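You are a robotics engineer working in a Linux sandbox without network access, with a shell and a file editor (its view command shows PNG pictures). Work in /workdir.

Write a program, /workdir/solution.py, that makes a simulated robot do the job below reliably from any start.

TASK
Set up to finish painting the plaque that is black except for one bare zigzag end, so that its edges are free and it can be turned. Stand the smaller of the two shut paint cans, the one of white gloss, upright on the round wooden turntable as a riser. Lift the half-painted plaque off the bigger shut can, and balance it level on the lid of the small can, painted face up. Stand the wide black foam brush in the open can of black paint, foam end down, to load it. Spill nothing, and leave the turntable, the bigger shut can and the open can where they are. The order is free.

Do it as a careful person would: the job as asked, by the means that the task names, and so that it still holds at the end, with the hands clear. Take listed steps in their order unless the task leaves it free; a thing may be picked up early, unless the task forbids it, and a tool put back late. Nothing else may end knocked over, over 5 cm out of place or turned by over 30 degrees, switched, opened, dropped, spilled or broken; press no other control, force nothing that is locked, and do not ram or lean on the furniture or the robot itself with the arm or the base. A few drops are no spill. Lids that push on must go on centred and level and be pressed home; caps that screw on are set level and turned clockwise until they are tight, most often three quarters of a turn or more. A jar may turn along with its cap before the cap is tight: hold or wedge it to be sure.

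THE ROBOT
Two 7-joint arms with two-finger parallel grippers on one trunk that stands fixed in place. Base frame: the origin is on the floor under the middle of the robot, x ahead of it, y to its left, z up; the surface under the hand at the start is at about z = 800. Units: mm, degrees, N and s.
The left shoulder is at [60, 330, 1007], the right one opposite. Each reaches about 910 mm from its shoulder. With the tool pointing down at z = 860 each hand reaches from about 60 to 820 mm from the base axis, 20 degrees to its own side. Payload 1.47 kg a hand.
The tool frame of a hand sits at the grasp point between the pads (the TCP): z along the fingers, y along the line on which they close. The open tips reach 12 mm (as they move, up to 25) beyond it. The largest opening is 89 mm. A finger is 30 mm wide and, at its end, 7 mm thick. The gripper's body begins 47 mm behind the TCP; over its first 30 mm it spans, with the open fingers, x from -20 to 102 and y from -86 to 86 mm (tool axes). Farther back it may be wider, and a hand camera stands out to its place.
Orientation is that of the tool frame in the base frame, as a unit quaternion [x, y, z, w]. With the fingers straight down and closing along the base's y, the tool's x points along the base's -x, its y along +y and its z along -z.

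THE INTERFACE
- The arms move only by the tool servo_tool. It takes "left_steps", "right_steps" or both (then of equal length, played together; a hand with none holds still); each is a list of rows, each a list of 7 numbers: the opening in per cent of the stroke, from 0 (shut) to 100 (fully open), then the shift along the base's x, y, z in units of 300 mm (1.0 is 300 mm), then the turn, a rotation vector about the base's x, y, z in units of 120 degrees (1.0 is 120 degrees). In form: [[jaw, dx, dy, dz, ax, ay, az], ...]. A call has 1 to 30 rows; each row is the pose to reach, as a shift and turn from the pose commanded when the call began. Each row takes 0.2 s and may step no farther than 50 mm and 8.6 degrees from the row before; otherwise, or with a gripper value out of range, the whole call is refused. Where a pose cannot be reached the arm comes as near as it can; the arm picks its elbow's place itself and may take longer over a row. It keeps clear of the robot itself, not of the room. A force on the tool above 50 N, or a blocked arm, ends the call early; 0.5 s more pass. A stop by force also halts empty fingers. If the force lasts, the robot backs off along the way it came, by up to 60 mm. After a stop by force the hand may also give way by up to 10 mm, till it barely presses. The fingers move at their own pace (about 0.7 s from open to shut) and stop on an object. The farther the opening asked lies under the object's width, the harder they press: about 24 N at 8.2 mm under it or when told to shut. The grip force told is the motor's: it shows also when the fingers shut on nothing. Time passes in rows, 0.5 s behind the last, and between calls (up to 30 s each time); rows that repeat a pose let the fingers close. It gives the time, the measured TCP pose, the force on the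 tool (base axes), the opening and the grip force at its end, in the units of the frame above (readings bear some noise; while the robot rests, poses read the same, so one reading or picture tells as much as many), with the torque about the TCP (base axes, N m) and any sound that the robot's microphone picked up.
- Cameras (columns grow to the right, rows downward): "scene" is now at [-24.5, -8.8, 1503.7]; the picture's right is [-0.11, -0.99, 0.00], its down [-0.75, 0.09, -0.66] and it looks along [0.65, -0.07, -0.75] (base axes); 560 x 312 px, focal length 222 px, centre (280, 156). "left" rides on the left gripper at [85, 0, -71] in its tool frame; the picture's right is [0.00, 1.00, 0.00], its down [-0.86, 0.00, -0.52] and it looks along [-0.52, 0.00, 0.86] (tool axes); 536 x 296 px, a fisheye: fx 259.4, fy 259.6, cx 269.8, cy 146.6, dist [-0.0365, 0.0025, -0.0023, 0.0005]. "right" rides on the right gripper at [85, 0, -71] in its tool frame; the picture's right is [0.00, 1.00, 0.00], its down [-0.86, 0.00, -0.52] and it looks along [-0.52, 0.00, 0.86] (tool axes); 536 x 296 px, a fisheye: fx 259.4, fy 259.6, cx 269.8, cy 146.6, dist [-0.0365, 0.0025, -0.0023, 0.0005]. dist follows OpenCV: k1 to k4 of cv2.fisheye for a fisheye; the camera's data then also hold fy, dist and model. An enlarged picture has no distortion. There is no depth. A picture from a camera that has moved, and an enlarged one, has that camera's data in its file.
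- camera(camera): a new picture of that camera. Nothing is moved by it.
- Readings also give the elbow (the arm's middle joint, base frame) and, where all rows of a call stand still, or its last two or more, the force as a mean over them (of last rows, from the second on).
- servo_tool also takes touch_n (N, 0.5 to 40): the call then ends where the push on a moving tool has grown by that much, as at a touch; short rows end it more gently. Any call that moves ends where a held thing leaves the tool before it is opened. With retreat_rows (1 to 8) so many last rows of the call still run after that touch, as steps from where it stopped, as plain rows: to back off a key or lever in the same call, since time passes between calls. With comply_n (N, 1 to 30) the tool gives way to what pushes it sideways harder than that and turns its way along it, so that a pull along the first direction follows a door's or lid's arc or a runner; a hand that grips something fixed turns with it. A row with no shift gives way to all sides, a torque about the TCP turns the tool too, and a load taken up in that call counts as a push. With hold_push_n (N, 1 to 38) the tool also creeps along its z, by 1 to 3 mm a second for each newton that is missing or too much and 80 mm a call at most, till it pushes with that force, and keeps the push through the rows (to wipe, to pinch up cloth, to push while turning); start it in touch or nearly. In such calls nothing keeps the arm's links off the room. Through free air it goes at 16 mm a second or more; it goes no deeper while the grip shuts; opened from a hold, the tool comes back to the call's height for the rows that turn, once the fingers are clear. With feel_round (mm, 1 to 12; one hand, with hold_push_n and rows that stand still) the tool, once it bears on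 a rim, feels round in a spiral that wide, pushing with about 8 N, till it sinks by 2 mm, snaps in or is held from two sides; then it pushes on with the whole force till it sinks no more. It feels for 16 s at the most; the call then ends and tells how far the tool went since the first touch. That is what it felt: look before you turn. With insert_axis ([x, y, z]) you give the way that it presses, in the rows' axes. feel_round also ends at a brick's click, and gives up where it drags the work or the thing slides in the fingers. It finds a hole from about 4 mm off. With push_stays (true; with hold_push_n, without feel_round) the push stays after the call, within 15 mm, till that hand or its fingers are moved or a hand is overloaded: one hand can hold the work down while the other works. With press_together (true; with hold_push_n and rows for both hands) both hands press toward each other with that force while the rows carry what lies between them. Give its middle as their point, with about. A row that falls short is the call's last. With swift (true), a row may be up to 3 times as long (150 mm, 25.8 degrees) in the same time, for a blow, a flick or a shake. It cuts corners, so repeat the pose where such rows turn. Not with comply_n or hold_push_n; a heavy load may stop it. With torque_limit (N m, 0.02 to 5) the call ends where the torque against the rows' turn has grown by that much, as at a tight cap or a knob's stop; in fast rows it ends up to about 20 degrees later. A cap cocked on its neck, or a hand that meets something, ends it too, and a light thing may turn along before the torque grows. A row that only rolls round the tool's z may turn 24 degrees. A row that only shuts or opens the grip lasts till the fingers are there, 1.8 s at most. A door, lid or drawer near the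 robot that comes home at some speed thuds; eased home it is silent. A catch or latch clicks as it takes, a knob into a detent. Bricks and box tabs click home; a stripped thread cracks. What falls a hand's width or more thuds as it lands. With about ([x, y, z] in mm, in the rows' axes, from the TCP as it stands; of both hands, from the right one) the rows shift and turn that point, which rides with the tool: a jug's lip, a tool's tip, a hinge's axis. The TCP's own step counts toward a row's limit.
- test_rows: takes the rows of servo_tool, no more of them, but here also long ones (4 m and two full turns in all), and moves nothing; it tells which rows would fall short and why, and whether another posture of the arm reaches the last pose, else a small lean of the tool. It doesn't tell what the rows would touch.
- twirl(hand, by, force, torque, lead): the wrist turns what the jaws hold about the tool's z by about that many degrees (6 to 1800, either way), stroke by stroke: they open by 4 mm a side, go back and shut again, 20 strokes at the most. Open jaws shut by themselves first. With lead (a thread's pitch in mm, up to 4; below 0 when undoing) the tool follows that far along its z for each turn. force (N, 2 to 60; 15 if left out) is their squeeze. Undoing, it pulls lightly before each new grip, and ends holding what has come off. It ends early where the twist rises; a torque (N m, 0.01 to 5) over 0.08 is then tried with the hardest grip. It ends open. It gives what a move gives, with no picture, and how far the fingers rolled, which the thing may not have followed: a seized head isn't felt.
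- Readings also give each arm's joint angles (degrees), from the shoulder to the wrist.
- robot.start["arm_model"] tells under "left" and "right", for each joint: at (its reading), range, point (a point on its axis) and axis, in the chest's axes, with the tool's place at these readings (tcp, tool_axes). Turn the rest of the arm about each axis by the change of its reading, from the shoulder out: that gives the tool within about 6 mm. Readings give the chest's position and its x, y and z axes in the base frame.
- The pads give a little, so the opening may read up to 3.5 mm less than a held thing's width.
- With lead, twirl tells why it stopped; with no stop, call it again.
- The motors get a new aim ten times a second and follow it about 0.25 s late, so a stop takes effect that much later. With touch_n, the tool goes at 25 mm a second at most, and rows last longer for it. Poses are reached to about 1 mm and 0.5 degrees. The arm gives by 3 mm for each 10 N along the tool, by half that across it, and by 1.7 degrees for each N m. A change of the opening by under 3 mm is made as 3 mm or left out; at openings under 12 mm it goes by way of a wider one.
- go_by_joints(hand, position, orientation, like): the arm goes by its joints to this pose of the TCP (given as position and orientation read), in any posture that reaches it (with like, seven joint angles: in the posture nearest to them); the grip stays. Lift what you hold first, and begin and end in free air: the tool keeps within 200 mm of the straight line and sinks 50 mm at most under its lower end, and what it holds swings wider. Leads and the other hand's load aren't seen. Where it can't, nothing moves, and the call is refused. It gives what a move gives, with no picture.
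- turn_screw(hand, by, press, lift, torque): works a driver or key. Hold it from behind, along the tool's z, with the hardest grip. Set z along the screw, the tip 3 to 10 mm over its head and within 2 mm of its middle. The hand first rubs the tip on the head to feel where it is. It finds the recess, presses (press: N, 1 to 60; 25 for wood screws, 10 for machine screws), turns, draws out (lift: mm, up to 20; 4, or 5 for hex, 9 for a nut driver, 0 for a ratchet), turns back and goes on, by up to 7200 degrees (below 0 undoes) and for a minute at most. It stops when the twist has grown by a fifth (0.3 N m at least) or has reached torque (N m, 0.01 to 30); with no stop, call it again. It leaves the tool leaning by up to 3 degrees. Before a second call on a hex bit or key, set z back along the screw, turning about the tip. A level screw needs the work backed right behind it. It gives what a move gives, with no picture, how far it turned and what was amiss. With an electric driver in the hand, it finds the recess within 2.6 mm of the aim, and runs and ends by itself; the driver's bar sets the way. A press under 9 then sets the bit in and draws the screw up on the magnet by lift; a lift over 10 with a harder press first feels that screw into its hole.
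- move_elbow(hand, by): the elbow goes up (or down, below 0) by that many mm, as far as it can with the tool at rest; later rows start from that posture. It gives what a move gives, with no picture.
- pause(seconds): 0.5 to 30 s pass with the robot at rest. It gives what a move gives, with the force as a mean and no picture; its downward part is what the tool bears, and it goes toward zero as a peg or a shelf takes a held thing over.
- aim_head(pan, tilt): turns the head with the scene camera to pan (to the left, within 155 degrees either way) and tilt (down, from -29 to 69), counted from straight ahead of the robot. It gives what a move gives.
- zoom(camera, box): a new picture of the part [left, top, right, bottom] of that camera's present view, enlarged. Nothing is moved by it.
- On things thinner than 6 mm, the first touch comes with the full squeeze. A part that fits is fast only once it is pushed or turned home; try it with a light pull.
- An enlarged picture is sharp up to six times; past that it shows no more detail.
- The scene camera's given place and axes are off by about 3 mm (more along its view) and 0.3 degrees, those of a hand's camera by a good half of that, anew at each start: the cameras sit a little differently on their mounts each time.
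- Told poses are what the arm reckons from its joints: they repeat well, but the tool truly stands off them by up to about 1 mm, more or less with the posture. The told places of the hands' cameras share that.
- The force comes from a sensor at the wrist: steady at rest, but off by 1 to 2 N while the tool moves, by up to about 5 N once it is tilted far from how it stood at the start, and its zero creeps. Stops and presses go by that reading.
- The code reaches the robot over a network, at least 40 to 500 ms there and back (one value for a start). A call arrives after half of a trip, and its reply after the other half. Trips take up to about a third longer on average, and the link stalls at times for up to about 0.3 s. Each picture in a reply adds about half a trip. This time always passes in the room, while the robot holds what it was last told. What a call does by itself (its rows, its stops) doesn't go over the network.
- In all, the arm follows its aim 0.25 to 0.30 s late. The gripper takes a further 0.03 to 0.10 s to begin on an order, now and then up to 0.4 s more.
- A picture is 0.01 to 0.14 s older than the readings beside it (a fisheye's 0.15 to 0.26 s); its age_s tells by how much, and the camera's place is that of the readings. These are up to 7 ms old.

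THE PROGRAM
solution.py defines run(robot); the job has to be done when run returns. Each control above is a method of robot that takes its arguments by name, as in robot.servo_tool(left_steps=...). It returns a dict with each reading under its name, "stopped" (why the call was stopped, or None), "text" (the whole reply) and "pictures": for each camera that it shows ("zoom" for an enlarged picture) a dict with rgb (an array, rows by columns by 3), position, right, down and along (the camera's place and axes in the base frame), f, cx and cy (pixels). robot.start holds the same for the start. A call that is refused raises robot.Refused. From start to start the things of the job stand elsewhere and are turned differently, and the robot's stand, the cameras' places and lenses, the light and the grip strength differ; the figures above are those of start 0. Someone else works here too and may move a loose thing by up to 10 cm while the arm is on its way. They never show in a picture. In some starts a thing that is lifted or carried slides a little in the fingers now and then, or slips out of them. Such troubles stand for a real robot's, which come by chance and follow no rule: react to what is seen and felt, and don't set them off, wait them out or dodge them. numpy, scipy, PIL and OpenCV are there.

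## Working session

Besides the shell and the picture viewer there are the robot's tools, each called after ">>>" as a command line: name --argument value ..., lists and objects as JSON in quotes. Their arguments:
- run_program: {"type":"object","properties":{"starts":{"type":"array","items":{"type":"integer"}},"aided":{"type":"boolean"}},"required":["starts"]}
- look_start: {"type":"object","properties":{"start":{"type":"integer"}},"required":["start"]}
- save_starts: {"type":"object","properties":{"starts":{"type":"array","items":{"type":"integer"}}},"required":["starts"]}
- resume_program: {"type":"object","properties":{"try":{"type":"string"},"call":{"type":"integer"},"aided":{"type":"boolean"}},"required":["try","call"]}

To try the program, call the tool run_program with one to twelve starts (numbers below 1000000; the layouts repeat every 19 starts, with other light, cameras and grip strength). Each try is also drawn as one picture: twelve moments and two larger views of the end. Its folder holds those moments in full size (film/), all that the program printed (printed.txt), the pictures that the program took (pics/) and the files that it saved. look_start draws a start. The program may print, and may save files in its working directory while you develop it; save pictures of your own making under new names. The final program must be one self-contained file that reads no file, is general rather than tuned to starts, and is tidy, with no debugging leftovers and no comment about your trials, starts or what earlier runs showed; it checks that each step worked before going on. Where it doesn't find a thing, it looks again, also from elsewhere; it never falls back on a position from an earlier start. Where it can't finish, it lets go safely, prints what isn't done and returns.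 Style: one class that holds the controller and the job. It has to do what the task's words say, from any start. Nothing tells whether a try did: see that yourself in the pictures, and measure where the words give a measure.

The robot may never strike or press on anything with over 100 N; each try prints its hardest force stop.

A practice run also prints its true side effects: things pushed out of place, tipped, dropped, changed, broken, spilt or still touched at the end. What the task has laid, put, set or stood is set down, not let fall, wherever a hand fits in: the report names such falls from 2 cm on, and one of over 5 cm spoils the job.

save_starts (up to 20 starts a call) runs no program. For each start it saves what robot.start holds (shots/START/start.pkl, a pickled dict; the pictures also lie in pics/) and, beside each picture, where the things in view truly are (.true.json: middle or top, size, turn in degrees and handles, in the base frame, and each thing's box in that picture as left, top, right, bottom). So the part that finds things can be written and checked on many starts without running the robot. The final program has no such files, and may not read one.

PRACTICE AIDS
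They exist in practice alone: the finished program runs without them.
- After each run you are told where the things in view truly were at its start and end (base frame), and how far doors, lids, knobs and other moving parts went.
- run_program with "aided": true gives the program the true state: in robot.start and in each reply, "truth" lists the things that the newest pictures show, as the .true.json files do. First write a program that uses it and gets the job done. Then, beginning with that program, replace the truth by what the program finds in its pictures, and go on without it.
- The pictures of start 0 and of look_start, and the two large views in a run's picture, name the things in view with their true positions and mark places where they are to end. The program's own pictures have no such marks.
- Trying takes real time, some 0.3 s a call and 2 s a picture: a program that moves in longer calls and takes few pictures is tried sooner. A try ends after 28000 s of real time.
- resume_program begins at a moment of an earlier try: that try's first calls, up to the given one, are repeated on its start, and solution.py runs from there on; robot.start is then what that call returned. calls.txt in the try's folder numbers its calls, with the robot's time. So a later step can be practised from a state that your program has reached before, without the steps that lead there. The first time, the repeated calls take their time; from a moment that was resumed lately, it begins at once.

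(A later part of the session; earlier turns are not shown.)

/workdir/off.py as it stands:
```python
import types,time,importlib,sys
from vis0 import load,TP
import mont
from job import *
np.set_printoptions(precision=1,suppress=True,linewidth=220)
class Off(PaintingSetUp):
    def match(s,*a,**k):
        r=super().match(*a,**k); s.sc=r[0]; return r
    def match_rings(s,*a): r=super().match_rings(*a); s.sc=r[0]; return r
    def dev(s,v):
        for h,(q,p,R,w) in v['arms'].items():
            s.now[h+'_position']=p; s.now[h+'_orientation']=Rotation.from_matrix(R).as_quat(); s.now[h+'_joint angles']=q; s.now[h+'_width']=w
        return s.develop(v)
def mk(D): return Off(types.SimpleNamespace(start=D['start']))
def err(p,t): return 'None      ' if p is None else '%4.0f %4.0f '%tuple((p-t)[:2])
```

```bash
cd /workdir && cat job.py
```

```text
"""Set up for painting: small can on the turntable, plaque on that can, brush in the paint.

Lengths are in mm and angles in degrees, in the robot's base frame. A pose is a
position and a rotation matrix. Things are found by laying a picture flat on a plane
at their known height and matching their shape and colours there.
"""

from itertools import product

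import cv2
import numpy as np
from scipy.spatial import cKDTree
from scipy.spatial.transform import Rotation

UP = np.array([0.0, 0.0, 1.0])
HANDS = ("left", "right")
SIDE = {"left": 1, "right": -1}
PARK = np.array([-55.0, -15, 0, 105, 0, 90, 35])  # joints: arm high, out of the head's view
WIDE = 88.0  # full opening of the jaws
TRANSIT = 1080.0  # height at which a hand passes over everything on the table
TRIES = 4
ROUND_ABOUT = (330, 450)  # how far along x and y one view is searched

TABLE = 800.0
TRAY_RADIUS, TRAY_DEPTH, TRAY_MAT, TRAY_RIM = 133.0, 28.0, TABLE + 57, TABLE + 67
SMALL_RADIUS, SMALL_HEIGHT = 37.5, 74.0
CAN_GRIP = 28.0  # how far under its lid the small can is held
BIG_RADIUS, BIG_HEIGHT = 55.5, 110.0
PAINT_RIM, PAINT_BAND, PAINT_FLOOR = TABLE + 109, 19.5, TABLE + 3
PLAQUE_HALF = (200.0, 65.0, 9.5)
PLAQUE_FROM = TABLE + BIG_HEIGHT + 11  # height of the plaque's middle on the big can
PLAQUE_TO = TRAY_MAT + SMALL_HEIGHT + 10.5  # and on the small one
PLAQUE_GRIP, PLAQUE_CLEAR = 162.0, 245.0  # of a hand from the plaque's middle
PLAQUE_DRAW = 120.0  # how far one hand draws it aside to uncover the small can
HANDLE_HALF, BRUSH_TIP = 71.0, 142.0  # from the middle of the brush's handle
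PINCH = np.array([0.0, 0.0, 20.0])  # where the handle lies between the pads, in tool axes


def unit(vector):
    return np.asarray(vector, float) / np.linalg.norm(vector)


def heading(angle):
    return np.array([np.cos(np.radians(angle)), np.sin(np.radians(angle)), 0.0])


def bearing(vector):
    return float(np.degrees(np.arctan2(vector[1], vector[0])))


def at_height(point, z):
    return np.array([point[0], point[1], z], float)


def apart(a, b):
    """Distance between two points as seen from above."""
    return float(np.hypot(a[0] - b[0], a[1] - b[1]))


def frame(z, x):
    """The rotation with this z axis and an x axis as near to x as can be."""
    z = unit(z)
    x = unit(x - z * np.dot(x, z))
    return np.column_stack([x, np.cross(z, x), z])


def turn(vector):
    return Rotation.from_rotvec(vector, degrees=True).as_matrix()


def turn_between(first, second):
    return Rotation.from_matrix(second @ first.T).as_rotvec(degrees=True)


class PaintingSetUp:
    """The controller and the job. A step that goes wrong raises RuntimeError."""

    def __init__(self, robot):
        self.robot = robot
        self.now = dict(robot.start)
        self.jaw = dict.fromkeys(HANDS, WIDE)
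        self.taken = {}  # for each hand that holds something, the pose in which it took it
        self.arm, self.mount = {}, {}
        chest = np.array(robot.start["chest position"])
        for hand in HANDS:
            arm = {key: np.array(value) for key, value in robot.start["arm_model"][hand].items()}
            arm["point"], arm["tcp"] = arm["point"] + chest, arm["tcp"] + chest
            arm["axis"] = np.array([unit(axis) for axis in arm["axis"]])
            arm["tool_axes"] = frame(arm["tool_axes"][2], arm["tool_axes"][0])
            self.arm[hand] = arm
            position, axes = self.pose(hand)
            camera = robot.start["pictures"][hand]
            self.mount[hand] = (axes.T @ (camera["position"] - position),
                                axes.T @ frame(camera["along"], camera["right"]))
        self.turntable = self.big_can = self.paint = self.plaque = self.small_can = None
        self.brush = self.clutter = None

    # ---------------------------------------------------------------- kinematics

    def pose(self, hand):
        return (np.array(self.now[f"{hand}_position"]),
                Rotation.from_quat(self.now[f"{hand}_orientation"]).as_matrix())

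    def joints(self, hand):
        return np.array(self.now[f"{hand}_joint angles"])

    def homeward(self, hand, point):
        """The level direction from a point to the hand's shoulder."""
        return heading(bearing(self.arm[hand]["point"][0] - point))

    def forward(self, hand, joints):
        """The tool's position and axes, and each joint's point and axis."""
        arm = self.arm[hand]
        axes, shift, points, spindles = np.eye(3), np.zeros(3), [], []
        turns = turn(arm["axis"] * (joints - arm["at"])[:, None])
        for point, axis, rotation in zip(arm["point"], arm["axis"], turns):
            points.append(axes @ point + shift)
            spindles.append(axes @ axis)
            shift, axes = shift + axes @ (point - rotation @ point), axes @ rotation
        return (axes @ arm["tcp"] + shift, axes @ arm["tool_axes"],
                np.array(points), np.array(spindles))

    def inverse(self, hand, position, axes, seed):
        """Joint angles near the seed that reach a pose, or None."""
        joints = np.array(seed, float)
        low, high = self.arm[hand]["range"].T
        for step in range(50):
            tip, tool, points, spindles = self.forward(hand, joints)
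            error = np.r_[(position - tip) / 300, np.radians(turn_between(tool, axes))]
            if step >= 20 and np.linalg.norm(error) < 2e-3:
                return joints
            jacobian = np.vstack([np.cross(spindles, tip - points).T / 300, spindles.T])
            solver = jacobian.T @ np.linalg.inv(jacobian @ jacobian.T + 5e-4 * np.eye(6))
            change = np.degrees(solver @ error)
            if step < 20:
                pull = (seed - joints) * [0.15, 0.15, 0.5, 0.15, 0.15, 0.15, 0]
                change += (np.eye(7) - solver @ jacobian) @ pull
            change *= 20 / max(20, abs(change).max())
            joints = np.clip(joints + change, low + 3, high - 3)
        return None

    def posture(self, hand, position, axes):
        """The plainest elbow-up posture that reaches a pose, or None."""
        outward = -self.homeward(hand, position - 247 * axes[:, 2])
        swing = -SIDE[hand] * bearing(outward)
        pitch = np.degrees(np.arcsin(np.clip(axes[:, 2] @ outward, -1, 1)))
        for elbow in (0, 25, -25):
            seeds = [np.array([swing, 15, elbow, 100, twist, 65 - pitch, roll])
                     for twist, roll in product((0, 70), (-120, 0, 120))]
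            found = [self.inverse(hand, position, axes, seed) for seed in seeds]
            found = [joints for joints in found if joints is not None and abs(joints[2]) < 95]
            if found:
                return min(found, key=lambda joints: abs(joints) @ [0, 0, 1, 0, 0.5, 0, 0.3])
        return None

    # ---------------------------------------------------------------- motion

    def call(self, control, **arguments):
        reply = getattr(self.robot, control)(**arguments)
        self.now.update(reply)
        if self.taken and "left the tool" in (reply.get("stopped") or ""):
            raise RuntimeError("it slipped out of the fingers")
        return reply

    def servo(self, goals, step=35.0, **guard):
        """Move hands in straight lines to their poses. Tells whether they were stopped."""
        ways = {}
        for hand, (position, axes) in goals.items():
            here, tool = self.pose(hand)
            ways[hand] = np.r_[position - here, turn_between(tool, axes)]
        rows = max(max(np.linalg.norm(way[:3]) / step, np.linalg.norm(way[3:]) / 6, 1)
                   for way in ways.values())
        calls = int(np.ceil(rows / 30))
        shares = np.linspace(0, 1 / calls, int(np.ceil(rows / calls)) + 1)[1:]
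        scale = np.repeat([300.0, 120.0], 3)
        steps = {f"{hand}_steps": [[self.jaw[hand] / 0.89, *(share * way / scale).tolist()]
                                   for share in shares] for hand, way in ways.items()}
        return any(self.call("servo_tool", **steps, **guard)["stopped"] for _ in range(calls))

    def move(self, goals, step=35.0, **guard):
        """A move that has to arrive."""
        if self.servo(goals, step, **guard):
            raise RuntimeError("a hand met something on its way")
        if any(np.linalg.norm(self.pose(hand)[0] - goal[0]) > 8 for hand, goal in goals.items()):
            raise RuntimeError("a hand fell short of its aim")

    def shifted(self, hands, shift):
        return {hand: (self.pose(hand)[0] + shift, self.pose(hand)[1]) for hand in hands}

    def grip(self, hands, opening):
        self.jaw.update(dict.fromkeys(hands, opening))
        rows = [[opening / 0.89, 0, 0, 0, 0, 0, 0]] * 3
        self.call("servo_tool", **{f"{hand}_steps": rows for hand in hands})

    def take(self, hands, width):
        """Shut the hands on a thing of this width."""
        self.grip(hands, 0.0)
        if any(abs(self.now[f"{hand}_width"] - width) > 4.5 for hand in hands):
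            raise RuntimeError("the fingers did not shut on it")
        self.taken.update({hand: self.pose(hand) for hand in hands})

    def release(self, hands):
        """Open first just off the thing, so that it is left at rest, then wide of it."""
        width = max(self.now[f"{hand}_width"] for hand in hands)
        for hand in hands:
            self.taken.pop(hand, None)
        for gap in (6, 30):
            self.grip(hands, min(WIDE, width + gap))

    def travel(self, hand, goal):
        """Go to a posture in short hops by the joints, high above the table."""
        start = self.joints(hand)
        hops = int(np.ceil((abs(goal - start) * [1, 1, 1, 1, 1, 1, 0.4]).max() / 45 - 0.02))
        for hop in range(1, hops + 1):
            joints = start + (goal - start) * hop / hops
            position, axes = self.forward(hand, joints)[:2]
            if hop < hops:
                position[2] = max(position[2], TRANSIT + 20)
            try:
                stopped = self.call("go_by_joints", hand=hand, position=position.tolist(),
                                    orientation=Rotation.from_matrix(axes).as_quat().tolist(),
                                    like=joints.tolist())["stopped"]
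            except self.robot.Refused:
                stopped = self.servo({hand: (position, axes)})
            if stopped:
                raise RuntimeError("an arm met something on its way")

    def rise(self, hand):
        position, axes = self.pose(hand)
        if position[2] < TRANSIT - 10:
            inward = self.homeward(hand, position)
            reach = apart(position, self.arm[hand]["point"][0])
            for z, pull in ((max(position[2], TRANSIT - 100), 0), (TRANSIT, max(0, reach - 620))):
                self.servo({hand: (at_height(position + pull * inward, z), axes)})

    def approach(self, hand, position, axes):
        """Come to a pose from above, or straight if the hand is nearly there."""
        here, tool = self.pose(hand)
        if (min(here[2], position[2]) > TRANSIT - 20 and apart(here, position) < 60
                and np.linalg.norm(turn_between(tool, axes)) < 15):
            return self.move({hand: (position, axes)})
        self.rise(hand)
        for pull in (0, 40, 80, 120):
            above = at_height(position + pull * self.homeward(hand, position),
                              max(position[2], TRANSIT))
            joints = self.posture(hand, above, axes)
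            if joints is not None:
                self.travel(hand, joints)
                return self.move({hand: (position, axes)})
        raise RuntimeError("it is out of reach")

    def withdraw(self, hands):
        """Draw open hands back from what they held and up."""
        goals = {}
        for hand in hands:
            position, axes = self.pose(hand)
            goals[hand] = (position - 85 * axes[:, 2], axes)
        self.servo(goals, step=20)
        for hand in hands:
            self.rise(hand)

    def let_go(self, hands):
        """Set what the hands still hold back where they took it, and get them clear."""
        holding = {hand: self.taken[hand] for hand in hands
                   if hand in self.taken and self.now[f"{hand}_width"] > 5}
        for hand in hands:
            self.taken.pop(hand, None)
        for hand, (position, axes) in holding.items():
            if np.linalg.norm(turn_between(self.pose(hand)[1], axes)) > 20:
                self.approach(hand, position + 60 * UP, axes)
        if any(apart(self.pose(hand)[0], pose[0]) > 10 for hand, pose in holding.items()):
            self.servo(self.shifted(holding, (25 if len(holding) > 1 else 120) * UP))
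            self.servo({hand: (at_height(position, self.pose(hand)[0][2]), axes)
                        for hand, (position, axes) in holding.items()})
        if holding:
            self.servo(holding, step=8, touch_n=5)
        low = [hand for hand in hands if hand in holding or self.pose(hand)[0][2] < TRANSIT - 60]
        if low:
            self.release(low)
            self.withdraw(low)

    def park(self, hands=HANDS):
        for hand in hands:
            self.rise(hand)
            self.travel(hand, PARK)

    # ---------------------------------------------------------------- room to move

    @staticmethod
    def hand_spheres(position, axes, opening):
        """The gripper, its camera and the wrist as rows of x, y, z and radius."""
        spheres = [(0, 0, -65, 26), (0, 0, -105, 45), (0, 0, -145, 46), (0, 0, -190, 50),
                   (0, 0, -235, 50), (0, 0, -270, 50), (90, 0, -81, 27), (55, 0, -95, 22),
                   (-47, 0, -100, 24)]
        finger = [(x, opening / 2 + 4, z, 8) for x in (-8, 8) for z in (0, 18 - opening / 8)]
        finger += [(0, opening / 2 + 9, -10, 16), (0, opening / 2 + 14, -28, 17),
                   (0, 36 + 0.35 * opening, -47, 21), (0, 28, -65, 26)]
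        spheres = np.vstack([spheres, finger, np.multiply(finger, [1, -1, 1, 1])])
        return np.column_stack([position + spheres[:, :3] @ axes.T, spheres[:, 3]])

    def arm_spheres(self, hand, joints):
        points, spindles = self.forward(hand, joints)[2:]
        forearm = points[4] + np.outer(np.arange(50, 301, 50), SIDE[hand] * spindles[4])
        wrist = points[5] + np.outer((-20, 20), spindles[5])
        upper = np.linspace(points[0], points[3], 6)
        return np.vstack([np.c_[forearm, np.full(6, 48)], np.c_[wrist, np.full(2, 50)],
                          np.c_[upper, np.full(6, 70)]])

    @staticmethod
    def cylinder(centre, radius, top):
        rings = [(r, top) for r in np.arange(radius, 0, -8)]
        rings += [(radius, z) for z in np.arange(top - 8, TABLE, -8)]
        return np.array([at_height(centre + r * heading(angle), z) for r, z in rings
                         for angle in np.arange(0, 360, 400 / r)])

    @staticmethod
    def slab(centre, yaw):
        ticks = [np.linspace(-half, half, int(half / 4) + 1) for half in PLAQUE_HALF]
        return centre + np.array(list(product(*ticks))) @ turn(yaw * UP).T
< truncated lines 321-699 >
...ef can_stands(self):
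        """Whether the head sees the can's lid level over the middle of the turntable."""
        view = self.look_head(self.turntable + 30 * UP, 300)
        centre = self.find_turntable(view, self.turntable, 60)
        lid = self.find_lid(view, self.turntable + SMALL_HEIGHT * UP, 80)
        if lid is None or centre is None:
            return False
        self.small_can = lid
        return apart(lid, centre) < 18

    # ---------------------------------------------------------------- the plaque

    @staticmethod
    def plaque_ends(hands, centre, yaw, out=PLAQUE_GRIP, toe=0.0):
        """Level poses at the plaque's ends, with the left wrist turned in by toe."""
        goals = {}
        for hand in hands:
            way = heading(yaw) * np.sign(heading(yaw)[1]) * SIDE[hand]
            axes = frame(-way, np.array([-1.0, 0, 0]))
            goals[hand] = (centre + out * way, turn((toe if hand == "left" else -10) * UP) @ axes)
        return goals

    def see_plaque(self, near, yaw, least=0.2):
        view = self.look_head(near, 330)
        return self.find_plaque(view, near, 130, yaw + np.arange(-36, 37, 6), least)

    def take_plaque(self, hands, toe=0.0):
        """Slide the open fingers over the plaque's ends and shut them."""
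        for look in range(TRIES):
            before, seen = self.plaque, self.see_plaque(*self.plaque)
            if seen is None:
                raise RuntimeError("the plaque is not where it can be taken")
            self.plaque = seen
            if look and apart(seen[0], before[0]) < 10:
                break
            for hand, pose in self.plaque_ends(hands, *seen, PLAQUE_CLEAR, toe).items():
                self.jaw[hand] = 50.0
                self.approach(hand, *pose)
        self.move(self.plaque_ends(hands, *self.plaque, toe=toe), step=8, touch_n=6)
        self.take(hands, 2 * PLAQUE_HALF[2])

    def balance_plaque(self):
        """Lift the plaque by both ends and set it down with its middle over the small can."""
        goal, yaw = at_height(self.small_can, PLAQUE_TO), self.plaque[1]
        obstacles = cKDTree(self.cylinder(self.paint, BIG_RADIUS, PAINT_RIM))

        def room(toe):
            pose = self.plaque_ends(["left"], goal, yaw, toe=toe)["left"]
            return min(20, self.clearance(obstacles, self.hand_spheres(*pose, 50.0)))

        self.take_plaque(HANDS, max((0.0, 10.0, 20.0), key=room))
        centre, yaw = self.plaque
        high = goal + 25 * UP
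        self.move(self.shifted(HANDS, (high[2] - centre[2]) * UP), step=15)
        self.move(self.shifted(HANDS, high - at_height(centre, high[2])), step=25)
        seen = self.see_plaque(high, yaw, least=0.12)
        if seen is not None and 5 < apart(seen[0], high) < 50:
            self.move(self.shifted(HANDS, high - seen[0]), step=15)
        self.move(self.shifted(HANDS, -13 * UP), step=8)
        if not self.servo(self.shifted(HANDS, -22 * UP), step=2, touch_n=3):
            raise RuntimeError("the plaque did not come down on the small can")
        self.release(HANDS)
        self.plaque = (goal, yaw)
        self.withdraw(HANDS)

    def plaque_balanced(self):
        """Whether the head sees the plaque at the height and place of the can's lid."""
        goal = at_height(self.small_can, PLAQUE_TO)
        seen = self.see_plaque(goal, self.plaque[1])
        return seen is not None and apart(seen[0], goal) < 15

    # ---------------------------------------------------------------- the brush

    def measure_brush(self, view, spot):
        """Find the brush in a view, then fix its handle in space from two views of the hand."""
        rough = self.find_brush(view, spot)
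        if rough is None:
            return None
        target = rough[0] + 30 * rough[1]
        pose = self.viewpoint("left", target, 30 * self.homeward("left", target) + 390 * UP)
        if pose is None:
            return None
        normals, crossing, pull = [], np.zeros((3, 3)), np.zeros(3)
        for side in (-70, 70):
            self.jaw["left"] = WIDE
            self.approach("left", pose[0] + side * np.cross(UP, rough[1]), pose[1])
            view = self.look_hand("left")
            seen = self.find_brush(view, rough[0], 130)
            if seen is None:
                return None
            eye = view["position"]
            ray = unit(seen[0] - HANDLE_HALF * seen[1] - eye)
            normals.append(unit(np.cross(ray, seen[1])))
            crossing += np.eye(3) - np.outer(ray, ray)
            pull += eye - ray * (ray @ eye)
        way = unit(np.cross(*normals))
        way *= np.sign(way @ seen[1])
        middle = np.linalg.solve(crossing, pull) + HANDLE_HALF * way
        if abs(way[2]) > 0.6 or not -10 < middle[2] - TABLE < 90:
            return None
        return (seen[0], seen[1]) if middle[2] < TABLE + 15 else (middle, way)

    def brush_grasps(self, brush, plaque):
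        """Ways to take the handle, best first: merit, the tool's pose, the reach to the foam."""
        middle, way = brush
        obstacles = self.obstacles(plaque, with_small_can=True)
        foam = [[*middle + along * way + across * unit(np.cross(UP, way)), 10]
                for along, across in product((80, 105, 135), (-30, 0, 30))]
        headroom = self.clearance(cKDTree(self.slab(*plaque)), np.array(foam), 150 * UP)
        square = frame(way * way[2] - UP, -way)
        grasps = []
        for along, tilt in product((-40, -30, -20, -10, 0), (0, 12, -12, -24)):
            axes = turn(tilt * square[:, 1]) @ square
            position = middle + along * way - axes @ PINCH
            gap = self.clearance(obstacles, self.hand_spheres(position, axes, 35.0), 150 * UP)
            merit = min(gap, headroom, 20) - abs(along + 20) / 10 - abs(tilt) / 4
            grasps.append((merit, position, axes, BRUSH_TIP - along))
        return sorted(grasps, key=lambda grasp: -grasp[0])

    def dip_poses(self, way, reach, azimuth, lean):
        """Tool poses with the foam over the mouth, just through it, and on the can's floor."""
        out, entry = heading(azimuth), min(lean, 12)
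        slant = UP + np.tan(np.radians(entry)) * out
        poses = []
        for tip, angle in ((self.paint + 40 * slant, entry), (self.paint - 72 * slant, entry),
                           (at_height(self.paint - 20 * out, PAINT_FLOOR), lean)):
            down = -UP * np.cos(np.radians(angle)) - out * np.sin(np.radians(angle))
            axes = frame(down, np.cross(out, UP)) @ frame(way, np.array([0, 1.0, 0])).T
            poses.append((tip - axes @ (PINCH + reach * way), axes))
        return poses

    def plan_dip(self, way, reach):
        """The plainest dip that leaves the arm room, for a tip at way and reach in tool axes."""
        obstacles = self.obstacles(self.plaque, with_small_can=True)
        straight = bearing(-self.homeward("left", self.paint))
        choices = product((24, 18, 12, 6), (0, 12, -12, 24, -24, 36, -36))
        for lean, swing in sorted(choices, key=lambda choice: abs(choice[1]) - 3 * choice[0]):
            poses = self.dip_poses(way, reach, straight + swing, lean)
            if self.clearance(obstacles, self.hand_spheres(*poses[-1], 11.0)[1:9]) < 10:
                continue
            first = self.posture("left", *poses[0])
            last = None if first is None else self.inverse("left", *poses[-1], first)
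            if last is None or min(first[3], last[3]) < 42:
                continue
            arm = self.arm_spheres("left", last)
            if min(self.clearance(obstacles, arm), (arm[:, 2] - arm[:, 3]).min() - TABLE) > 20:
                return poses
        return None

    def take_brush(self):
        """Pick the brush up by its handle. Gives the way and reach to its tip, in tool axes."""
        near = self.brush[0] if self.brush is not None else self.paint - [200, 0, 0]
        brush = self.seek(self.measure_brush, "left", near)
        if brush is None:
            raise RuntimeError("the wide brush is not to be seen")
        self.brush = brush
        for merit, position, axes, reach in self.brush_grasps(brush, self.plaque):
            if (merit > -6 and self.posture("left", position + 100 * UP, axes) is not None
                    and self.plan_dip(axes.T @ brush[1], reach) is not None):
                break
        else:
            raise RuntimeError("there is no room for the hand round the brush")
        self.approach("left", position + 140 * UP, axes)
        seen = self.match_brush(self.look_hand("left"), brush[0], 40, range(-20, 21, 5), 22,
                                frame(-axes[:, 2], brush[1]))
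        if seen is None or abs((seen[0] - brush[0]) @ axes[:, 1]) > 9 or apart(seen[0], brush[0]) > 20:
            raise RuntimeError("the brush has moved")
        self.jaw["left"] = 35.0
        self.move({"left": (position + 35 * UP, axes)}, step=20)
        if self.servo({"left": (position - 10 * UP, axes)}, step=3, touch_n=4):
            if self.pose("left")[0][2] > position[2] + 7:
                raise RuntimeError("the fingers met something beside the brush")
            self.servo(self.shifted(["left"], 2.5 * UP))
        self.take(["left"], 11.0)
        self.move(self.shifted(["left"], 60 * UP), step=20)
        return axes.T @ brush[1], reach

    def watch_dip(self):
        """Bring the right hand's camera to see the hanging brush and the open can from aside."""
        target, side = self.paint + 100 * UP, bearing(self.pose("left")[1][:, 1])
        for back in (15, 30, 45, 60):
            pose = self.viewpoint("right", target, 380 * heading(side - back) + 250 * UP)
            if pose is not None:
                self.jaw["right"] = WIDE
                return self.approach("right", *pose)
        raise RuntimeError("the other hand cannot get a view of the brush")

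    def brush_in_hand(self, view, reach):
        """The way and the reach to the tip of the held brush as a view has it, in tool axes."""
        position, axes = self.pose("left")
        pinch = position + axes @ PINCH
        seen = self.match_brush(view, pinch, 70, range(-90, 91, 5), 8,
                                frame(axes[:, 1], -axes[:, 0]))
        if seen is None:
            raise RuntimeError("the brush is not to be seen in the hand")
        tip = seen[0] + BRUSH_TIP * seen[1] - pinch
        measured = np.linalg.norm(tip)
        return axes.T @ unit(tip), measured if abs(measured - reach) > 8 else reach

    def load_brush(self):
        """Take the brush by its handle and lower it, foam first, to the floor of the open can."""
        rough = self.find_paint(self.look_head(self.paint, 300), self.paint, 130)
        self.paint = self.paint if rough is None else rough
        view = self.look_down("left", self.paint, 330)
        mouth = view and self.find_mouth(view)
        if mouth is None:
            raise RuntimeError("the open can is not to be seen from the hand")
        self.paint = mouth

        way, reach = self.take_brush()
        for look in range(2 * TRIES):
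            poses = self.plan_dip(way, reach)
            if poses is None:
                raise RuntimeError("the arm has no room to dip the brush")
            self.approach("left", *poses[0])
            if not look:
                self.watch_dip()
            view = self.look_hand("right")
            tip, mouth = reach * way, self.find_paint(view, self.paint, 130)
            way, reach = self.brush_in_hand(view, reach)
            if mouth is not None and apart(mouth, self.paint) > 15:
                self.paint = mouth
            elif np.linalg.norm(reach * way - tip) < 10:
                break
        else:
            raise RuntimeError("the brush does not keep still in the fingers")
        self.move({"left": poses[1]}, step=8, touch_n=3.5)
        self.servo({"left": poses[2]}, step=4, touch_n=3.5)
        self.release(["left"])
        self.withdraw(["left"])

    def brush_stands(self):
        """Whether the head sees the handle lean out of the open can's mouth, to any side."""
        view = self.look_head(self.paint, 220)
        mouth = self.find_paint(view, self.paint, 40)
        mouth = self.paint if mouth is None else mouth
        handles = [mouth + 38 * heading(side) + np.outer(np.arange(0, 70, 4), way)
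                   for side, lean in product(range(0, 360, 4), range(10, 41, 4))
                   for way in [unit(UP + np.tan(np.radians(lean)) * heading(side))]]
        self.last = self.sample(view, np.array(handles), view["pale"]).mean(1).max()
        return self.last > 0.7

    # ---------------------------------------------------------------- the job

    def clear_hands(self):
        """Put back what is held and park, the idle hands first."""
        holding = list(self.taken)
        for hands in ([hand for hand in HANDS if hand not in holding], holding):
            self.let_go(hands)
            self.park(hands)

    def attempt(self, step, check):
        """Do a step until its check passes, clearing the hands after each go."""
        for _ in range(TRIES):
            try:
                step()
            except (RuntimeError, self.robot.Refused) as trouble:
                print(f"{step.__name__}: {trouble}")
            self.clear_hands()
            if check():
                return True
        return False

    def brush_goes_first(self):
        """Whether the plaque is less in the brush's way now than when on the turntable."""
        if self.brush is None:
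            return False
        later = (at_height(self.turntable, PLAQUE_TO), self.plaque[1])
        now, then = (self.brush_grasps(self.brush, plaque)[0][0] for plaque in (self.plaque, later))
        return now >= then - 1

    def work(self):
        done = dict.fromkeys(("can", "plaque", "brush"), False)
        try:
            self.park()
            self.survey()
            self.park()
            if self.brush_goes_first():
                done["brush"] = self.attempt(self.load_brush, self.brush_stands)
            done["can"] = self.attempt(self.stand_can, self.can_stands)
            if done["can"]:
                done["plaque"] = self.attempt(self.balance_plaque, self.plaque_balanced)
            if not done["brush"]:
                done["brush"] = self.attempt(self.load_brush, self.brush_stands)
            done["plaque"] = done["plaque"] and self.plaque_balanced()
            done["brush"] = done["brush"] and self.brush_stands()
        except (RuntimeError, self.robot.Refused) as trouble:
            print(f"stopped: {trouble}")
            self.let_go(HANDS)
        for part, text in (("can", "the small can does not stand on the turntable"),
                           ("plaque", "the plaque is not balanced on the small can"),
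                           ("brush", "the wide brush does not stand in the black paint")):
            if not done[part]:
                print(f"not done: {text}")


def run(robot):
    PaintingSetUp(robot).work()
```

```bash
cd /workdir && cat dev.py && cat o2.py && cat runs/015_start24/log.txt | head -80
```

```text
import sys,pickle,os,traceback; sys.path.insert(0,'/workdir')
from job import *
np.set_printoptions(precision=0,suppress=True,linewidth=200)
NAMES={'white enamel can':'can','wide foam brush':'brush','half-painted plaque':'plaque','black enamel can':'paint','varnish can':'varnish'}
class Dev(PaintingSetUp):
    n=0; LOG=open('log.txt','w',buffering=1)
    def log(s,*a): print(f'[{s.n} t={s.now["t"]}]',*a,file=s.LOG)
    def say(s,*a): print(f'[{s.n}]',*a); s.log(*a)
    def P(s,n): t=s.T.get(n); return np.full(3,np.nan) if t is None else np.array(t.get('centre',t.get('top')))
    def call(s,control,**k):
        if not s.n: s.T={t['name']:t for t in s.now.get('truth') or []}; s.rel={}; s.saved=[]
        s.n+=1
        try: r=getattr(s.robot,control)(**k)
        except s.robot.Refused as e: s.log('refused',control,e); raise
        s.now.update(r)
        for l in r['text'].split('\n'):
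            if 'leant' in l or 'heard' in l: s.say(control,l)
        if r.get('stopped'): (s.log if 'as much as was asked' in r['stopped'] else s.say)('stopped',control,r['stopped'][:70],s.pose('left')[0],s.pose('right')[0])
        for t in r.get('truth') or []:
            o=s.T.get(t['name']); s.T[t['name']]=t; nm=NAMES.get(t['name'])
            if not nm or not o: continue
            c=np.array(t['centre']); h=[h for h,(p,R) in s.taken.items() if {'can':74,'brush':11,'plaque':19}.get(nm,-99)-4<s.now[h+'_width']<{'can':74,'brush':11,'plaque':19}.get(nm,-99)+4]
            if h:
                p,R=s.pose(h[0]); loc=R.T@(c-p); rel=s.rel.setdefault(nm,loc)
                if np.linalg.norm(loc-rel)>4: s.say(control,'slid',nm,rel,loc,t['tilt']); s.rel[nm]=loc
            else:
                s.rel.pop(nm,None)
                if np.linalg.norm(c-o['centre'])>2.5: (s.log if np.linalg.norm(c-o['centre'])<20 else s.say)(control,'moved',nm,o['centre'],c,t['yaw'],t['tilt'])
        if s.taken and 'left the tool' in (r.get('stopped') or ''): raise RuntimeError('it slipped out of the fingers')
        return r
    def develop(s,p):
        s.saved.append(dict(p,n=s.n,arms={h:(s.joints(h),*s.pose(h),s.now[h+'_width']) for h in HANDS},truth=dict(s.T),by=[f.name for f in traceback.extract_stack()[-6:-1]])); return super().develop(p)
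    def match(s,*a,**k): r=super().match(*a,**k); s.sc=r[0]; return r
    def match_rings(s,*a): r=super().match_rings(*a); s.sc=r[0]; a[3]>30 and (n:={34:'brush pot',44:'rinsing tub'}.get(a[3],'black enamel can')) and s.log('rings',n,(r[1]-s.P(n))[:2],round(r[0],2)); return r
    def find_turntable(s,*a): r=super().find_turntable(*a); s.log('turntable',None if r is None else r-s.P('turntable'),round(s.sc,2)); return r
    def find_paint(s,*a): r=super().find_paint(*a); s.log('paint',None if r is None else (r-s.P('black enamel can'))[:2],round(s.sc,2)); return r
    def find_plaque(s,*a,**k): r=super().find_plaque(*a,**k); s.log('plaque',r and (r[0]-s.P('half-painted plaque'),r[1]),round(s.sc,2)); return r
    def find_lid(s,*a): r=super().find_lid(*a); s.log('lid',None if r is None else r-s.P('white enamel can')-[0,0,38],round(s.sc,2)); return r
    def berr(s,r):
        t=s.T.get('wide foam brush')
        if r is None or t is None: return r
        h=heading(t['yaw']); e=r[0]+21*r[1]-t['centre']; return 'along %.0f across %.0f z %.0f yaw %.1f slope %.1f'%(e@h,e@np.cross(UP,h),e[2],(bearing(r[1])-t['yaw']+180)%360-180,np.degrees(np.arcsin(r[1][2])))
    def match_brush(s,*a,**k): r=super().match_brush(*a,**k); s.log('brush',s.berr(r),round(s.sc,2)); return r
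    def measure_brush(s,*a): r=super().measure_brush(*a); s.log('measured',s.berr(r)); return r
    def brush_in_hand(s,*a):
        r=super().brush_in_hand(*a); p,R=s.pose('left'); s.log('in hand pitch %.1f reach %.0f'%(np.degrees(np.arctan2(r[0][2],-r[0][0])),r[1]),'centre est',PINCH+(r[1]-121)*r[0],'true',R.T@(s.P('wide foam brush')-p)); return r
    def brush_grasps(s,*a): r=super().brush_grasps(*a); s.log('grasp merit %.0f reach %.0f z'%(r[0][0],r[0][3]),r[0][2][:,2]*100); return r
    def can_grasp(s,*a): r=super().can_grasp(*a); s.log('can grasp',round(r[0]),round(bearing(r[1][:,0]))); return r
    def plan_dip(s,*a): r=super().plan_dip(*a); s.log('dip',r and (round(bearing(r[2][1][:,2])),round(np.degrees(np.arcsin(-r[2][1][2,2]))),s.posture('left',*r[0]))); return r
    def brush_stands(s): r=super().brush_stands(); s.log('stands',r,getattr(s,'last',0)); return r
    def attempt(s,step,check): s.log('==',step.__name__); return super().attempt(step,check)
def run(robot):
    s=Dev(robot)
    try: s.work()
    finally: pickle.dump(dict(V=s.saved,start=dict(robot.start)),open('views.pkl','wb'))
import pickle,glob,types
from off import *
def run(name):
    D=pickle.load(open(glob.glob(f'/workdir/runs/{name}/views.pkl')[0],'rb')); return D,mk(D)
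def TT(v,n):
    t=v['truth'][n]; return np.array(t.get('centre',t.get('top')))
def layers(w):
    a=np.dstack([w['dark'],w['pale'],w['warm']])*255; a=a*(.3+.7*w['seen'][...,None])+80*(1-w['seen'][...,None]); return np.uint8(np.clip(a,0,255))
def bgr(v): return v['rgb'][:,:,::-1].copy()
[8 t=12.8] turntable [ 4. -8.  0.] 0.59
[11 t=15.2] paint [ 3. -5.] 0.7
[14 t=17.5] plaque (array([ 0., -3., -0.]), 90.0) 0.46
[18 t=21.9] rings brush pot [ 3. -2.] 0.64
[18 t=21.9] rings rinsing tub [ 4. -3.] 0.41
[21 t=24.3] brush along -6 across -5 z 0 yaw -1.5 slope 0.0 0.83
[23 t=27.8] grasp merit 20 reach 162 z [   0.    0. -100.]
[23 t=27.8] grasp merit 20 reach 162 z [   0.    0. -100.]
[23 t=27.8] == load_brush
[25 t=29.1] paint [ 2. -5.] 0.73
[29 t=35.0] rings black enamel can [0. 2.] 0.71
[33 t=40.4] brush along -6 across -5 z 0 yaw -1.5 slope 0.0 0.82
[37 t=47.7] brush along 1 across 0 z 0 yaw 0.5 slope 0.0 0.92
[40 t=51.1] brush None 0.19
[40 t=51.1] measured None
[42 t=53.7] brush along 2 across -2 z -0 yaw -0.5 slope 0.0 0.44
[45 t=57.9] brush along 1 across 0 z 0 yaw 0.5 slope 0.0 0.91
[48 t=61.2] brush None 0.18
[48 t=61.2] measured None
[52 t=67.7] brush along -7 across -5 z 0 yaw -1.5 slope 0.0 0.83
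[56 t=74.6] brush along 1 across 0 z 0 yaw 0.5 slope 0.0 0.91
[59 t=78.2] brush None 0.19
[59 t=78.2] measured None
[62 t=81.8] brush along 4 across -1 z 0 yaw -1.5 slope 0.0 0.29
[65 t=86.5] brush along 0 across 0 z 0 yaw 0.5 slope 0.0 0.91
[68 t=90.1] brush None 0.17
[68 t=90.1] measured None
[72 t=95.8] brush along -6 across -4 z 0 yaw -1.5 slope 0.0 0.84
[76 t=103.6] brush along 0 across 0 z 0 yaw 0.5 slope 0.0 0.92
[79 t=108.9] brush None 0.18
[79 t=108.9] measured None
[82 t=112.3] brush None 0.15
[82 t=112.3] measured None
[86 t=120.7] brush along -7 across -4 z 0 yaw -1.5 slope 0.0 0.84
[90 t=127.8] brush along 1 across 1 z 0 yaw 0.5 slope 0.0 0.92
[93 t=132.9] brush None 0.18
[93 t=132.9] measured None
[96 t=137.5] brush along 0 across 1 z 0 yaw 0.5 slope 0.0 0.9
[99 t=142.4] brush along 1 across 0 z 0 yaw 0.5 slope 0.0 0.92
[102 t=147.6] brush None 0.16
[102 t=147.6] measured None
[106 t=153.9] brush along -6 across -6 z 0 yaw -1.5 slope 0.0 0.8
[110 t=160.4] brush along 1 across 1 z 0 yaw 0.5 slope 0.0 0.92
[113 t=163.8] brush None 0.19
[113 t=163.8] measured None
[117 t=169.8] brush along 2 across -1 z -0 yaw -1.0 slope 0.0 0.78
[121 t=176.7] brush along 0 across 1 z 0 yaw 0.5 slope 0.0 0.92
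[124 t=180.3] brush None 0.18
[124 t=180.3] measured None
[129 t=187.4] paint [ 3. -5.] 0.76
[129 t=187.4] stands False 0.18358296
[131 t=188.6] paint [ 3. -5.] 0.74
[135 t=194.4] rings black enamel can [0. 1.] 0.7
[139 t=199.8] brush along -6 across -5 z 0 yaw -1.5 slope 0.0 0.83
[143 t=207.3] brush along 0 across 0 z 0 yaw 0.5 slope 0.0 0.92
[146 t=210.8] brush None 0.2
[146 t=210.8] measured None
[148 t=213.3] brush along 4 across -1 z -0 yaw -1.0 slope 0.0 0.46
[151 t=217.9] brush along 0 across 0 z 0 yaw 0.5 slope 0.0 0.91
[154 t=223.0] brush None 0.17
[154 t=223.0] measured None
[158 t=228.3] brush along -7 across -5 z 0 yaw -1.5 slope 0.0 0.84
[162 t=236.5] brush along 1 across 1 z 0 yaw 0.5 slope 0.0 0.92
[165 t=241.6] brush None 0.17
[165 t=241.6] measured None
[168 t=244.8] brush along 3 across -0 z -0 yaw -1.5 slope 0.0 0.29
[171 t=249.2] brush along 0 across 1 z 0 yaw 0.5 slope 0.0 0.92
[174 t=252.5] brush None 0.18
[174 t=252.5] measured None
[178 t=259.2] brush along -6 across -4 z 0 yaw -1.5 slope 0.0 0.83
[182 t=267.7] brush along 1 across 0 z 0 yaw 0.5 slope 0.0 0.91
[185 t=271.2] brush None 0.19
[185 t=271.2] measured None
[188 t=276.3] brush None 0.15
[188 t=276.3] measured None
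[192 t=282.9] brush along -6 across -4 z 0 yaw -1.5 slope 0.0 0.85
[196 t=288.9] brush along 1 across 0 z 0 yaw 0.5 slope 0.0 0.92
[199 t=292.5] brush None 0.19
[199 t=292.5] measured None
[202 t=296.2] brush along 0 across 0 z 0 yaw 0.5 slope 0.0 0.9
```

```bash
cd /workdir && sed -n 318,520p job.py
```

```text
        ticks = [np.linspace(-half, half, int(half / 4) + 1) for half in PLAQUE_HALF]
        return centre + np.array(list(product(*ticks))) @ turn(yaw * UP).T

    def obstacles(self, plaque, with_small_can=False):
        """Points on all that stands on the table, with the plaque at the given place."""
        clouds = [self.slab(*plaque), self.clutter, self.cylinder(self.paint, BIG_RADIUS, PAINT_RIM),
                  self.cylinder(self.turntable, TRAY_RADIUS, TRAY_RIM),
                  self.cylinder(self.big_can, BIG_RADIUS, TABLE + BIG_HEIGHT)]
        if with_small_can and self.small_can is not None:
            clouds.append(self.cylinder(self.small_can, SMALL_RADIUS, self.small_can[2]))
        return cKDTree(np.vstack(clouds))

    @staticmethod
    def clearance(obstacles, spheres, shift=0 * UP):
        """The least gap to the obstacles while the spheres go along a shift."""
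        path = np.linspace(0 * UP, shift, int(np.linalg.norm(shift) / 12) + 1)
        return float((obstacles.query(spheres[:, :3] + path[:, None])[0] - spheres[:, 3]).min())

    # ---------------------------------------------------------------- seeing

    @staticmethod
    def project(view, points):
        local = (points - view["position"]) @ np.column_stack(
            [view["right"], view["down"], view["along"]])
        x, y, z = np.moveaxis(local, -1, 0)
        if "dist" in view:
            radius = np.hypot(x, y) + 1e-9
            angle = np.minimum(np.arctan2(radius, z), 1.6)
            scale = angle * np.polyval([*view["dist"][::-1], 1], angle ** 2) / radius
        else:
            scale = 1 / np.maximum(z, 1.0)
        return np.stack([view["cx"] - 0.5 + view["f"] * scale * x,
                         view["cy"] - 0.5 + view.get("fy", view["f"]) * scale * y], -1)

    def sample(self, view, points, image):
        pixels = np.float32(np.clip(self.project(view, points), -9, 9999))
        return cv2.remap(image, pixels, None, cv2.INTER_LINEAR)

    def blank_out(self, view, points):
        """Mark as unseen what lies behind a convex body."""
        depth = (points - view["position"]) @ view["along"]
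        if depth.min() > 10:
            outline = cv2.convexHull(np.int32(self.project(view, points).round()))
            cv2.fillConvexPoly(view["seen"], outline, 0)

    def develop(self, picture):
        """Sort a picture's colours against the white table, and blank out the robot itself."""
        view = dict(picture)
        rgb = np.float32(picture["rgb"])
        grey = rgb.mean(2)
        low, high = np.percentile(grey, [70, 92])
        rgb /= np.median(rgb[(grey >= low) & (grey <= high)], axis=0)
        warmth = (rgb[..., 0] - rgb[..., 2]) / (rgb[..., 0] + rgb[..., 2] + 0.3)
        view["grey"] = rgb.mean(2)
        view["warm"] = (np.clip((warmth - 0.04) / 0.07, 0, 1)
                        * np.clip((view["grey"] + warmth - 0.44) / 0.1, 0, 1))
        view["pale"] = view["warm"] * np.clip((0.3 - warmth) / 0.07, 0, 1)
        view["dark"] = np.clip((0.55 - view["grey"]) / 0.2, 0, 1) * (1 - view["warm"])
        view["plain"] = 1 - view["warm"] - view["dark"]
        view["seen"] = np.ones_like(grey)
        if "dist" in view:
            rows, columns = np.indices(grey.shape)
            view["seen"][np.hypot(columns - view["cx"], rows - view["cy"]) > 0.98 * view["f"]] = 0
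        ball = np.array([unit(way) for way in product((-1, 0, 1), repeat=3) if any(way)])
        for hand in HANDS:
            for *centre, radius in np.vstack([
                    self.hand_spheres(*self.pose(hand), self.now[f"{hand}_width"]),
                    self.arm_spheres(hand, self.joints(hand))]):
                self.blank_out(view, centre + 1.1 * radius * ball)
        return view

    def look_head(self, target, half=None):
        """A view from the head, enlarged to this many mm either side of the target if given."""
        camera = self.robot.start["pictures"]["scene"]
        way = target - camera["position"]
        tilt = float(np.degrees(np.arcsin(-unit(way)[2])))
        self.call("aim_head", pan=bearing(way), tilt=min(68.0, tilt))
        if half is None:
            return self.develop(self.call("camera", camera="scene")["pictures"]["scene"])
        middle = np.array([camera["cx"], camera["cy"]])
        size = middle * min(1, camera["f"] * half / np.linalg.norm(way) / camera["cx"])
        box = np.r_[middle - size, middle + size].round().astype(int).tolist()
        return self.develop(self.call("zoom", camera="scene", box=box)["pictures"]["zoom"])

    def look_hand(self, hand):
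        return self.develop(self.call("camera", camera=hand)["pictures"][hand])

    def viewpoint(self, hand, target, offset):
        """A pose in which the hand's camera looks at a target from this offset."""
        place, mount = self.mount[hand]
        for roll in (0, 180, 90, 270):
            axes = frame(-offset, np.cross(UP, offset)) @ turn(roll * UP) @ mount.T
            position = target + offset - axes @ place
            joints = self.posture(hand, position, axes)
            if joints is not None and joints[3] < 160 and abs(joints[4]) < 60:
                return position, axes
        return None

    def look_down(self, hand, target, height):
        """A view of a target from the hand, from the first side that suits the arm, or None."""
        home = self.homeward(hand, target)
        sides = [away * home for away in (150, 40, 260)]
        if apart(target, self.arm[hand]["point"][0]) < 450:
            sides = [np.array([0, SIDE[hand] * away, 0.0]) for away in (240, 100)]
        for side in sides:
            pose = self.viewpoint(hand, target, side + height * UP)
            if pose is not None:
                self.jaw[hand] = WIDE
                self.approach(hand, *pose)
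                return self.look_hand(hand)
        return None

    def looks(self, hand, near, spots=5):
        """Views from the head and from a hand: of one place first, then round about it."""
        for x, y in ((0, 0), (0, 1), (0, -1), (1, 0), (-1, 0))[:spots]:
            spot = np.array([np.clip(near[0] + 250 * x, 280, 900),
                             near[1] + 250 * y * SIDE[hand], TABLE])
            self.park([hand])
            yield self.look_head(spot, 520), spot
            view = self.look_down(hand, spot, 450)
            if view is not None:
                yield view, spot

    @staticmethod
    def plane(centre, half, step, axes=np.eye(3)):
        """A grid of points round a centre, spanned by the first two axes."""
        along, across = (np.arange(-(h // step), h // step + 1) * step
                         for h in np.broadcast_to(half, 2))
        return centre + along[None, :, None] * axes[:, 0] + across[:, None, None] * axes[:, 1]

    @staticmethod
    def peak(grid, score):
        """The middle of the highest peak of a score over a grid."""
        labels = cv2.connectedComponents(np.uint8(score >= score.max() * 0.96))[1]
        weight = (labels == labels.flat[score.argmax()]) * (score - score.max() * 0.96 + 1e-9)
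        return np.tensordot(weight, grid, 2) / weight.sum()

    def match(self, view, centre, half, step, shape, size, yaws=(0.0,), axes=np.eye(3)):
        """Score, place and yaw of the best match of a shape within half of a centre.

        shape(u, v) lists the parts of the thing, within size of its middle, each as
        a colour, whether that colour belongs there, and a mask.
        """
        grid = self.plane(centre, np.add(half, size), step, axes)
        x, y = np.moveaxis(self.plane(0 * UP, size, step), -1, 0)[:2]
        inner = (slice(len(x) // 2, -(len(x) // 2)),) * 2
        seen = self.sample(view, grid, view["seen"])
        layers = {colour: 0.5 + seen * (self.sample(view, grid, view[colour]) - 0.5)
                  for colour, _, _ in shape(x, y)}
        best = None
        for yaw in yaws:
            cos, sin = heading(yaw)[:2]
            score = 1.0
            for colour, wanted, mask in shape(cos * x + sin * y, cos * y - sin * x):
                share = cv2.filter2D(layers[colour], -1, np.float32(mask / mask.sum()))[inner]
                score = score * np.clip(share if wanted else 1 - share, 0, 1)
            if best is None or score.max() > best[0].max():
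                best = score, float(yaw)
        return float(best[0].max()), self.peak(grid[inner], best[0]), best[1]

    # ---------------------------------------------------------------- finding things

    @staticmethod
    def from_axis(view, top, depth, u, v):
        """How far points of a plane seem to be from an upright axis reaching down from top."""
        eye = view["position"] - top
        foot = eye[:2] * depth / (eye[2] + depth)
        share = np.clip((u * foot[0] + v * foot[1]) / (foot @ foot + 1e-6), 0, 1)
        return np.hypot(u - share * foot[0], v - share * foot[1])

    def find_turntable(self, view, near, half=ROUND_ABOUT):
        """The middle of the turntable's mat: a wooden ring that is grey inside."""
        centre = at_height(near, TRAY_RIM)

        def shape(u, v):
            r = np.hypot(u, v) - TRAY_RADIUS
            outside = self.from_axis(view, centre, TRAY_DEPTH, u, v) - TRAY_RADIUS
            return [("warm", True, abs(r + 6) < 6), ("warm", False, abs(outside - 5) < 5),
                    ("plain", True, abs(r + 40) < 15)]

        for within, step in ((half, 4), (20, 1.5)):
            score, centre, _ = self.match(view, centre, within, step, shape, 190)
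        return at_height(centre, TRAY_MAT) if score > 0.3 else None

    def find_paint(self, view, near, half=ROUND_ABOUT):
        """The middle of the open can's mouth: a black disc with a black band under it."""
        centre = at_height(near, PAINT_RIM)

        def shape(u, v):
            r = self.from_axis(view, centre, PAINT_BAND, u, v) - BIG_RADIUS
            return [("dark", True, r < -10), ("dark", True, abs(r + 5) <= 5),
                    ("dark", False, abs(r - 5) <= 5)]

        for within, step in ((half, 3), (20, 1)):
            score, centre, _ = self.match(view, centre, within, step, shape, 110)
        return centre if score > 0.5 else None

    def find_plaque(self, view, near, half=ROUND_ABOUT, yaws=range(0, 360, 6), least=0.2):
        """The plaque's middle, at the height of near, and the bearing of its bare end."""
        def shape(u, v):
            u, v = -u, abs(v) - PLAQUE_HALF[1] - side_face
            return [("dark", True, (abs(u - 40) < 110) & (v < 0)),
                    ("warm", True, (abs(u + 150) < 20) & (v < 0)),
```

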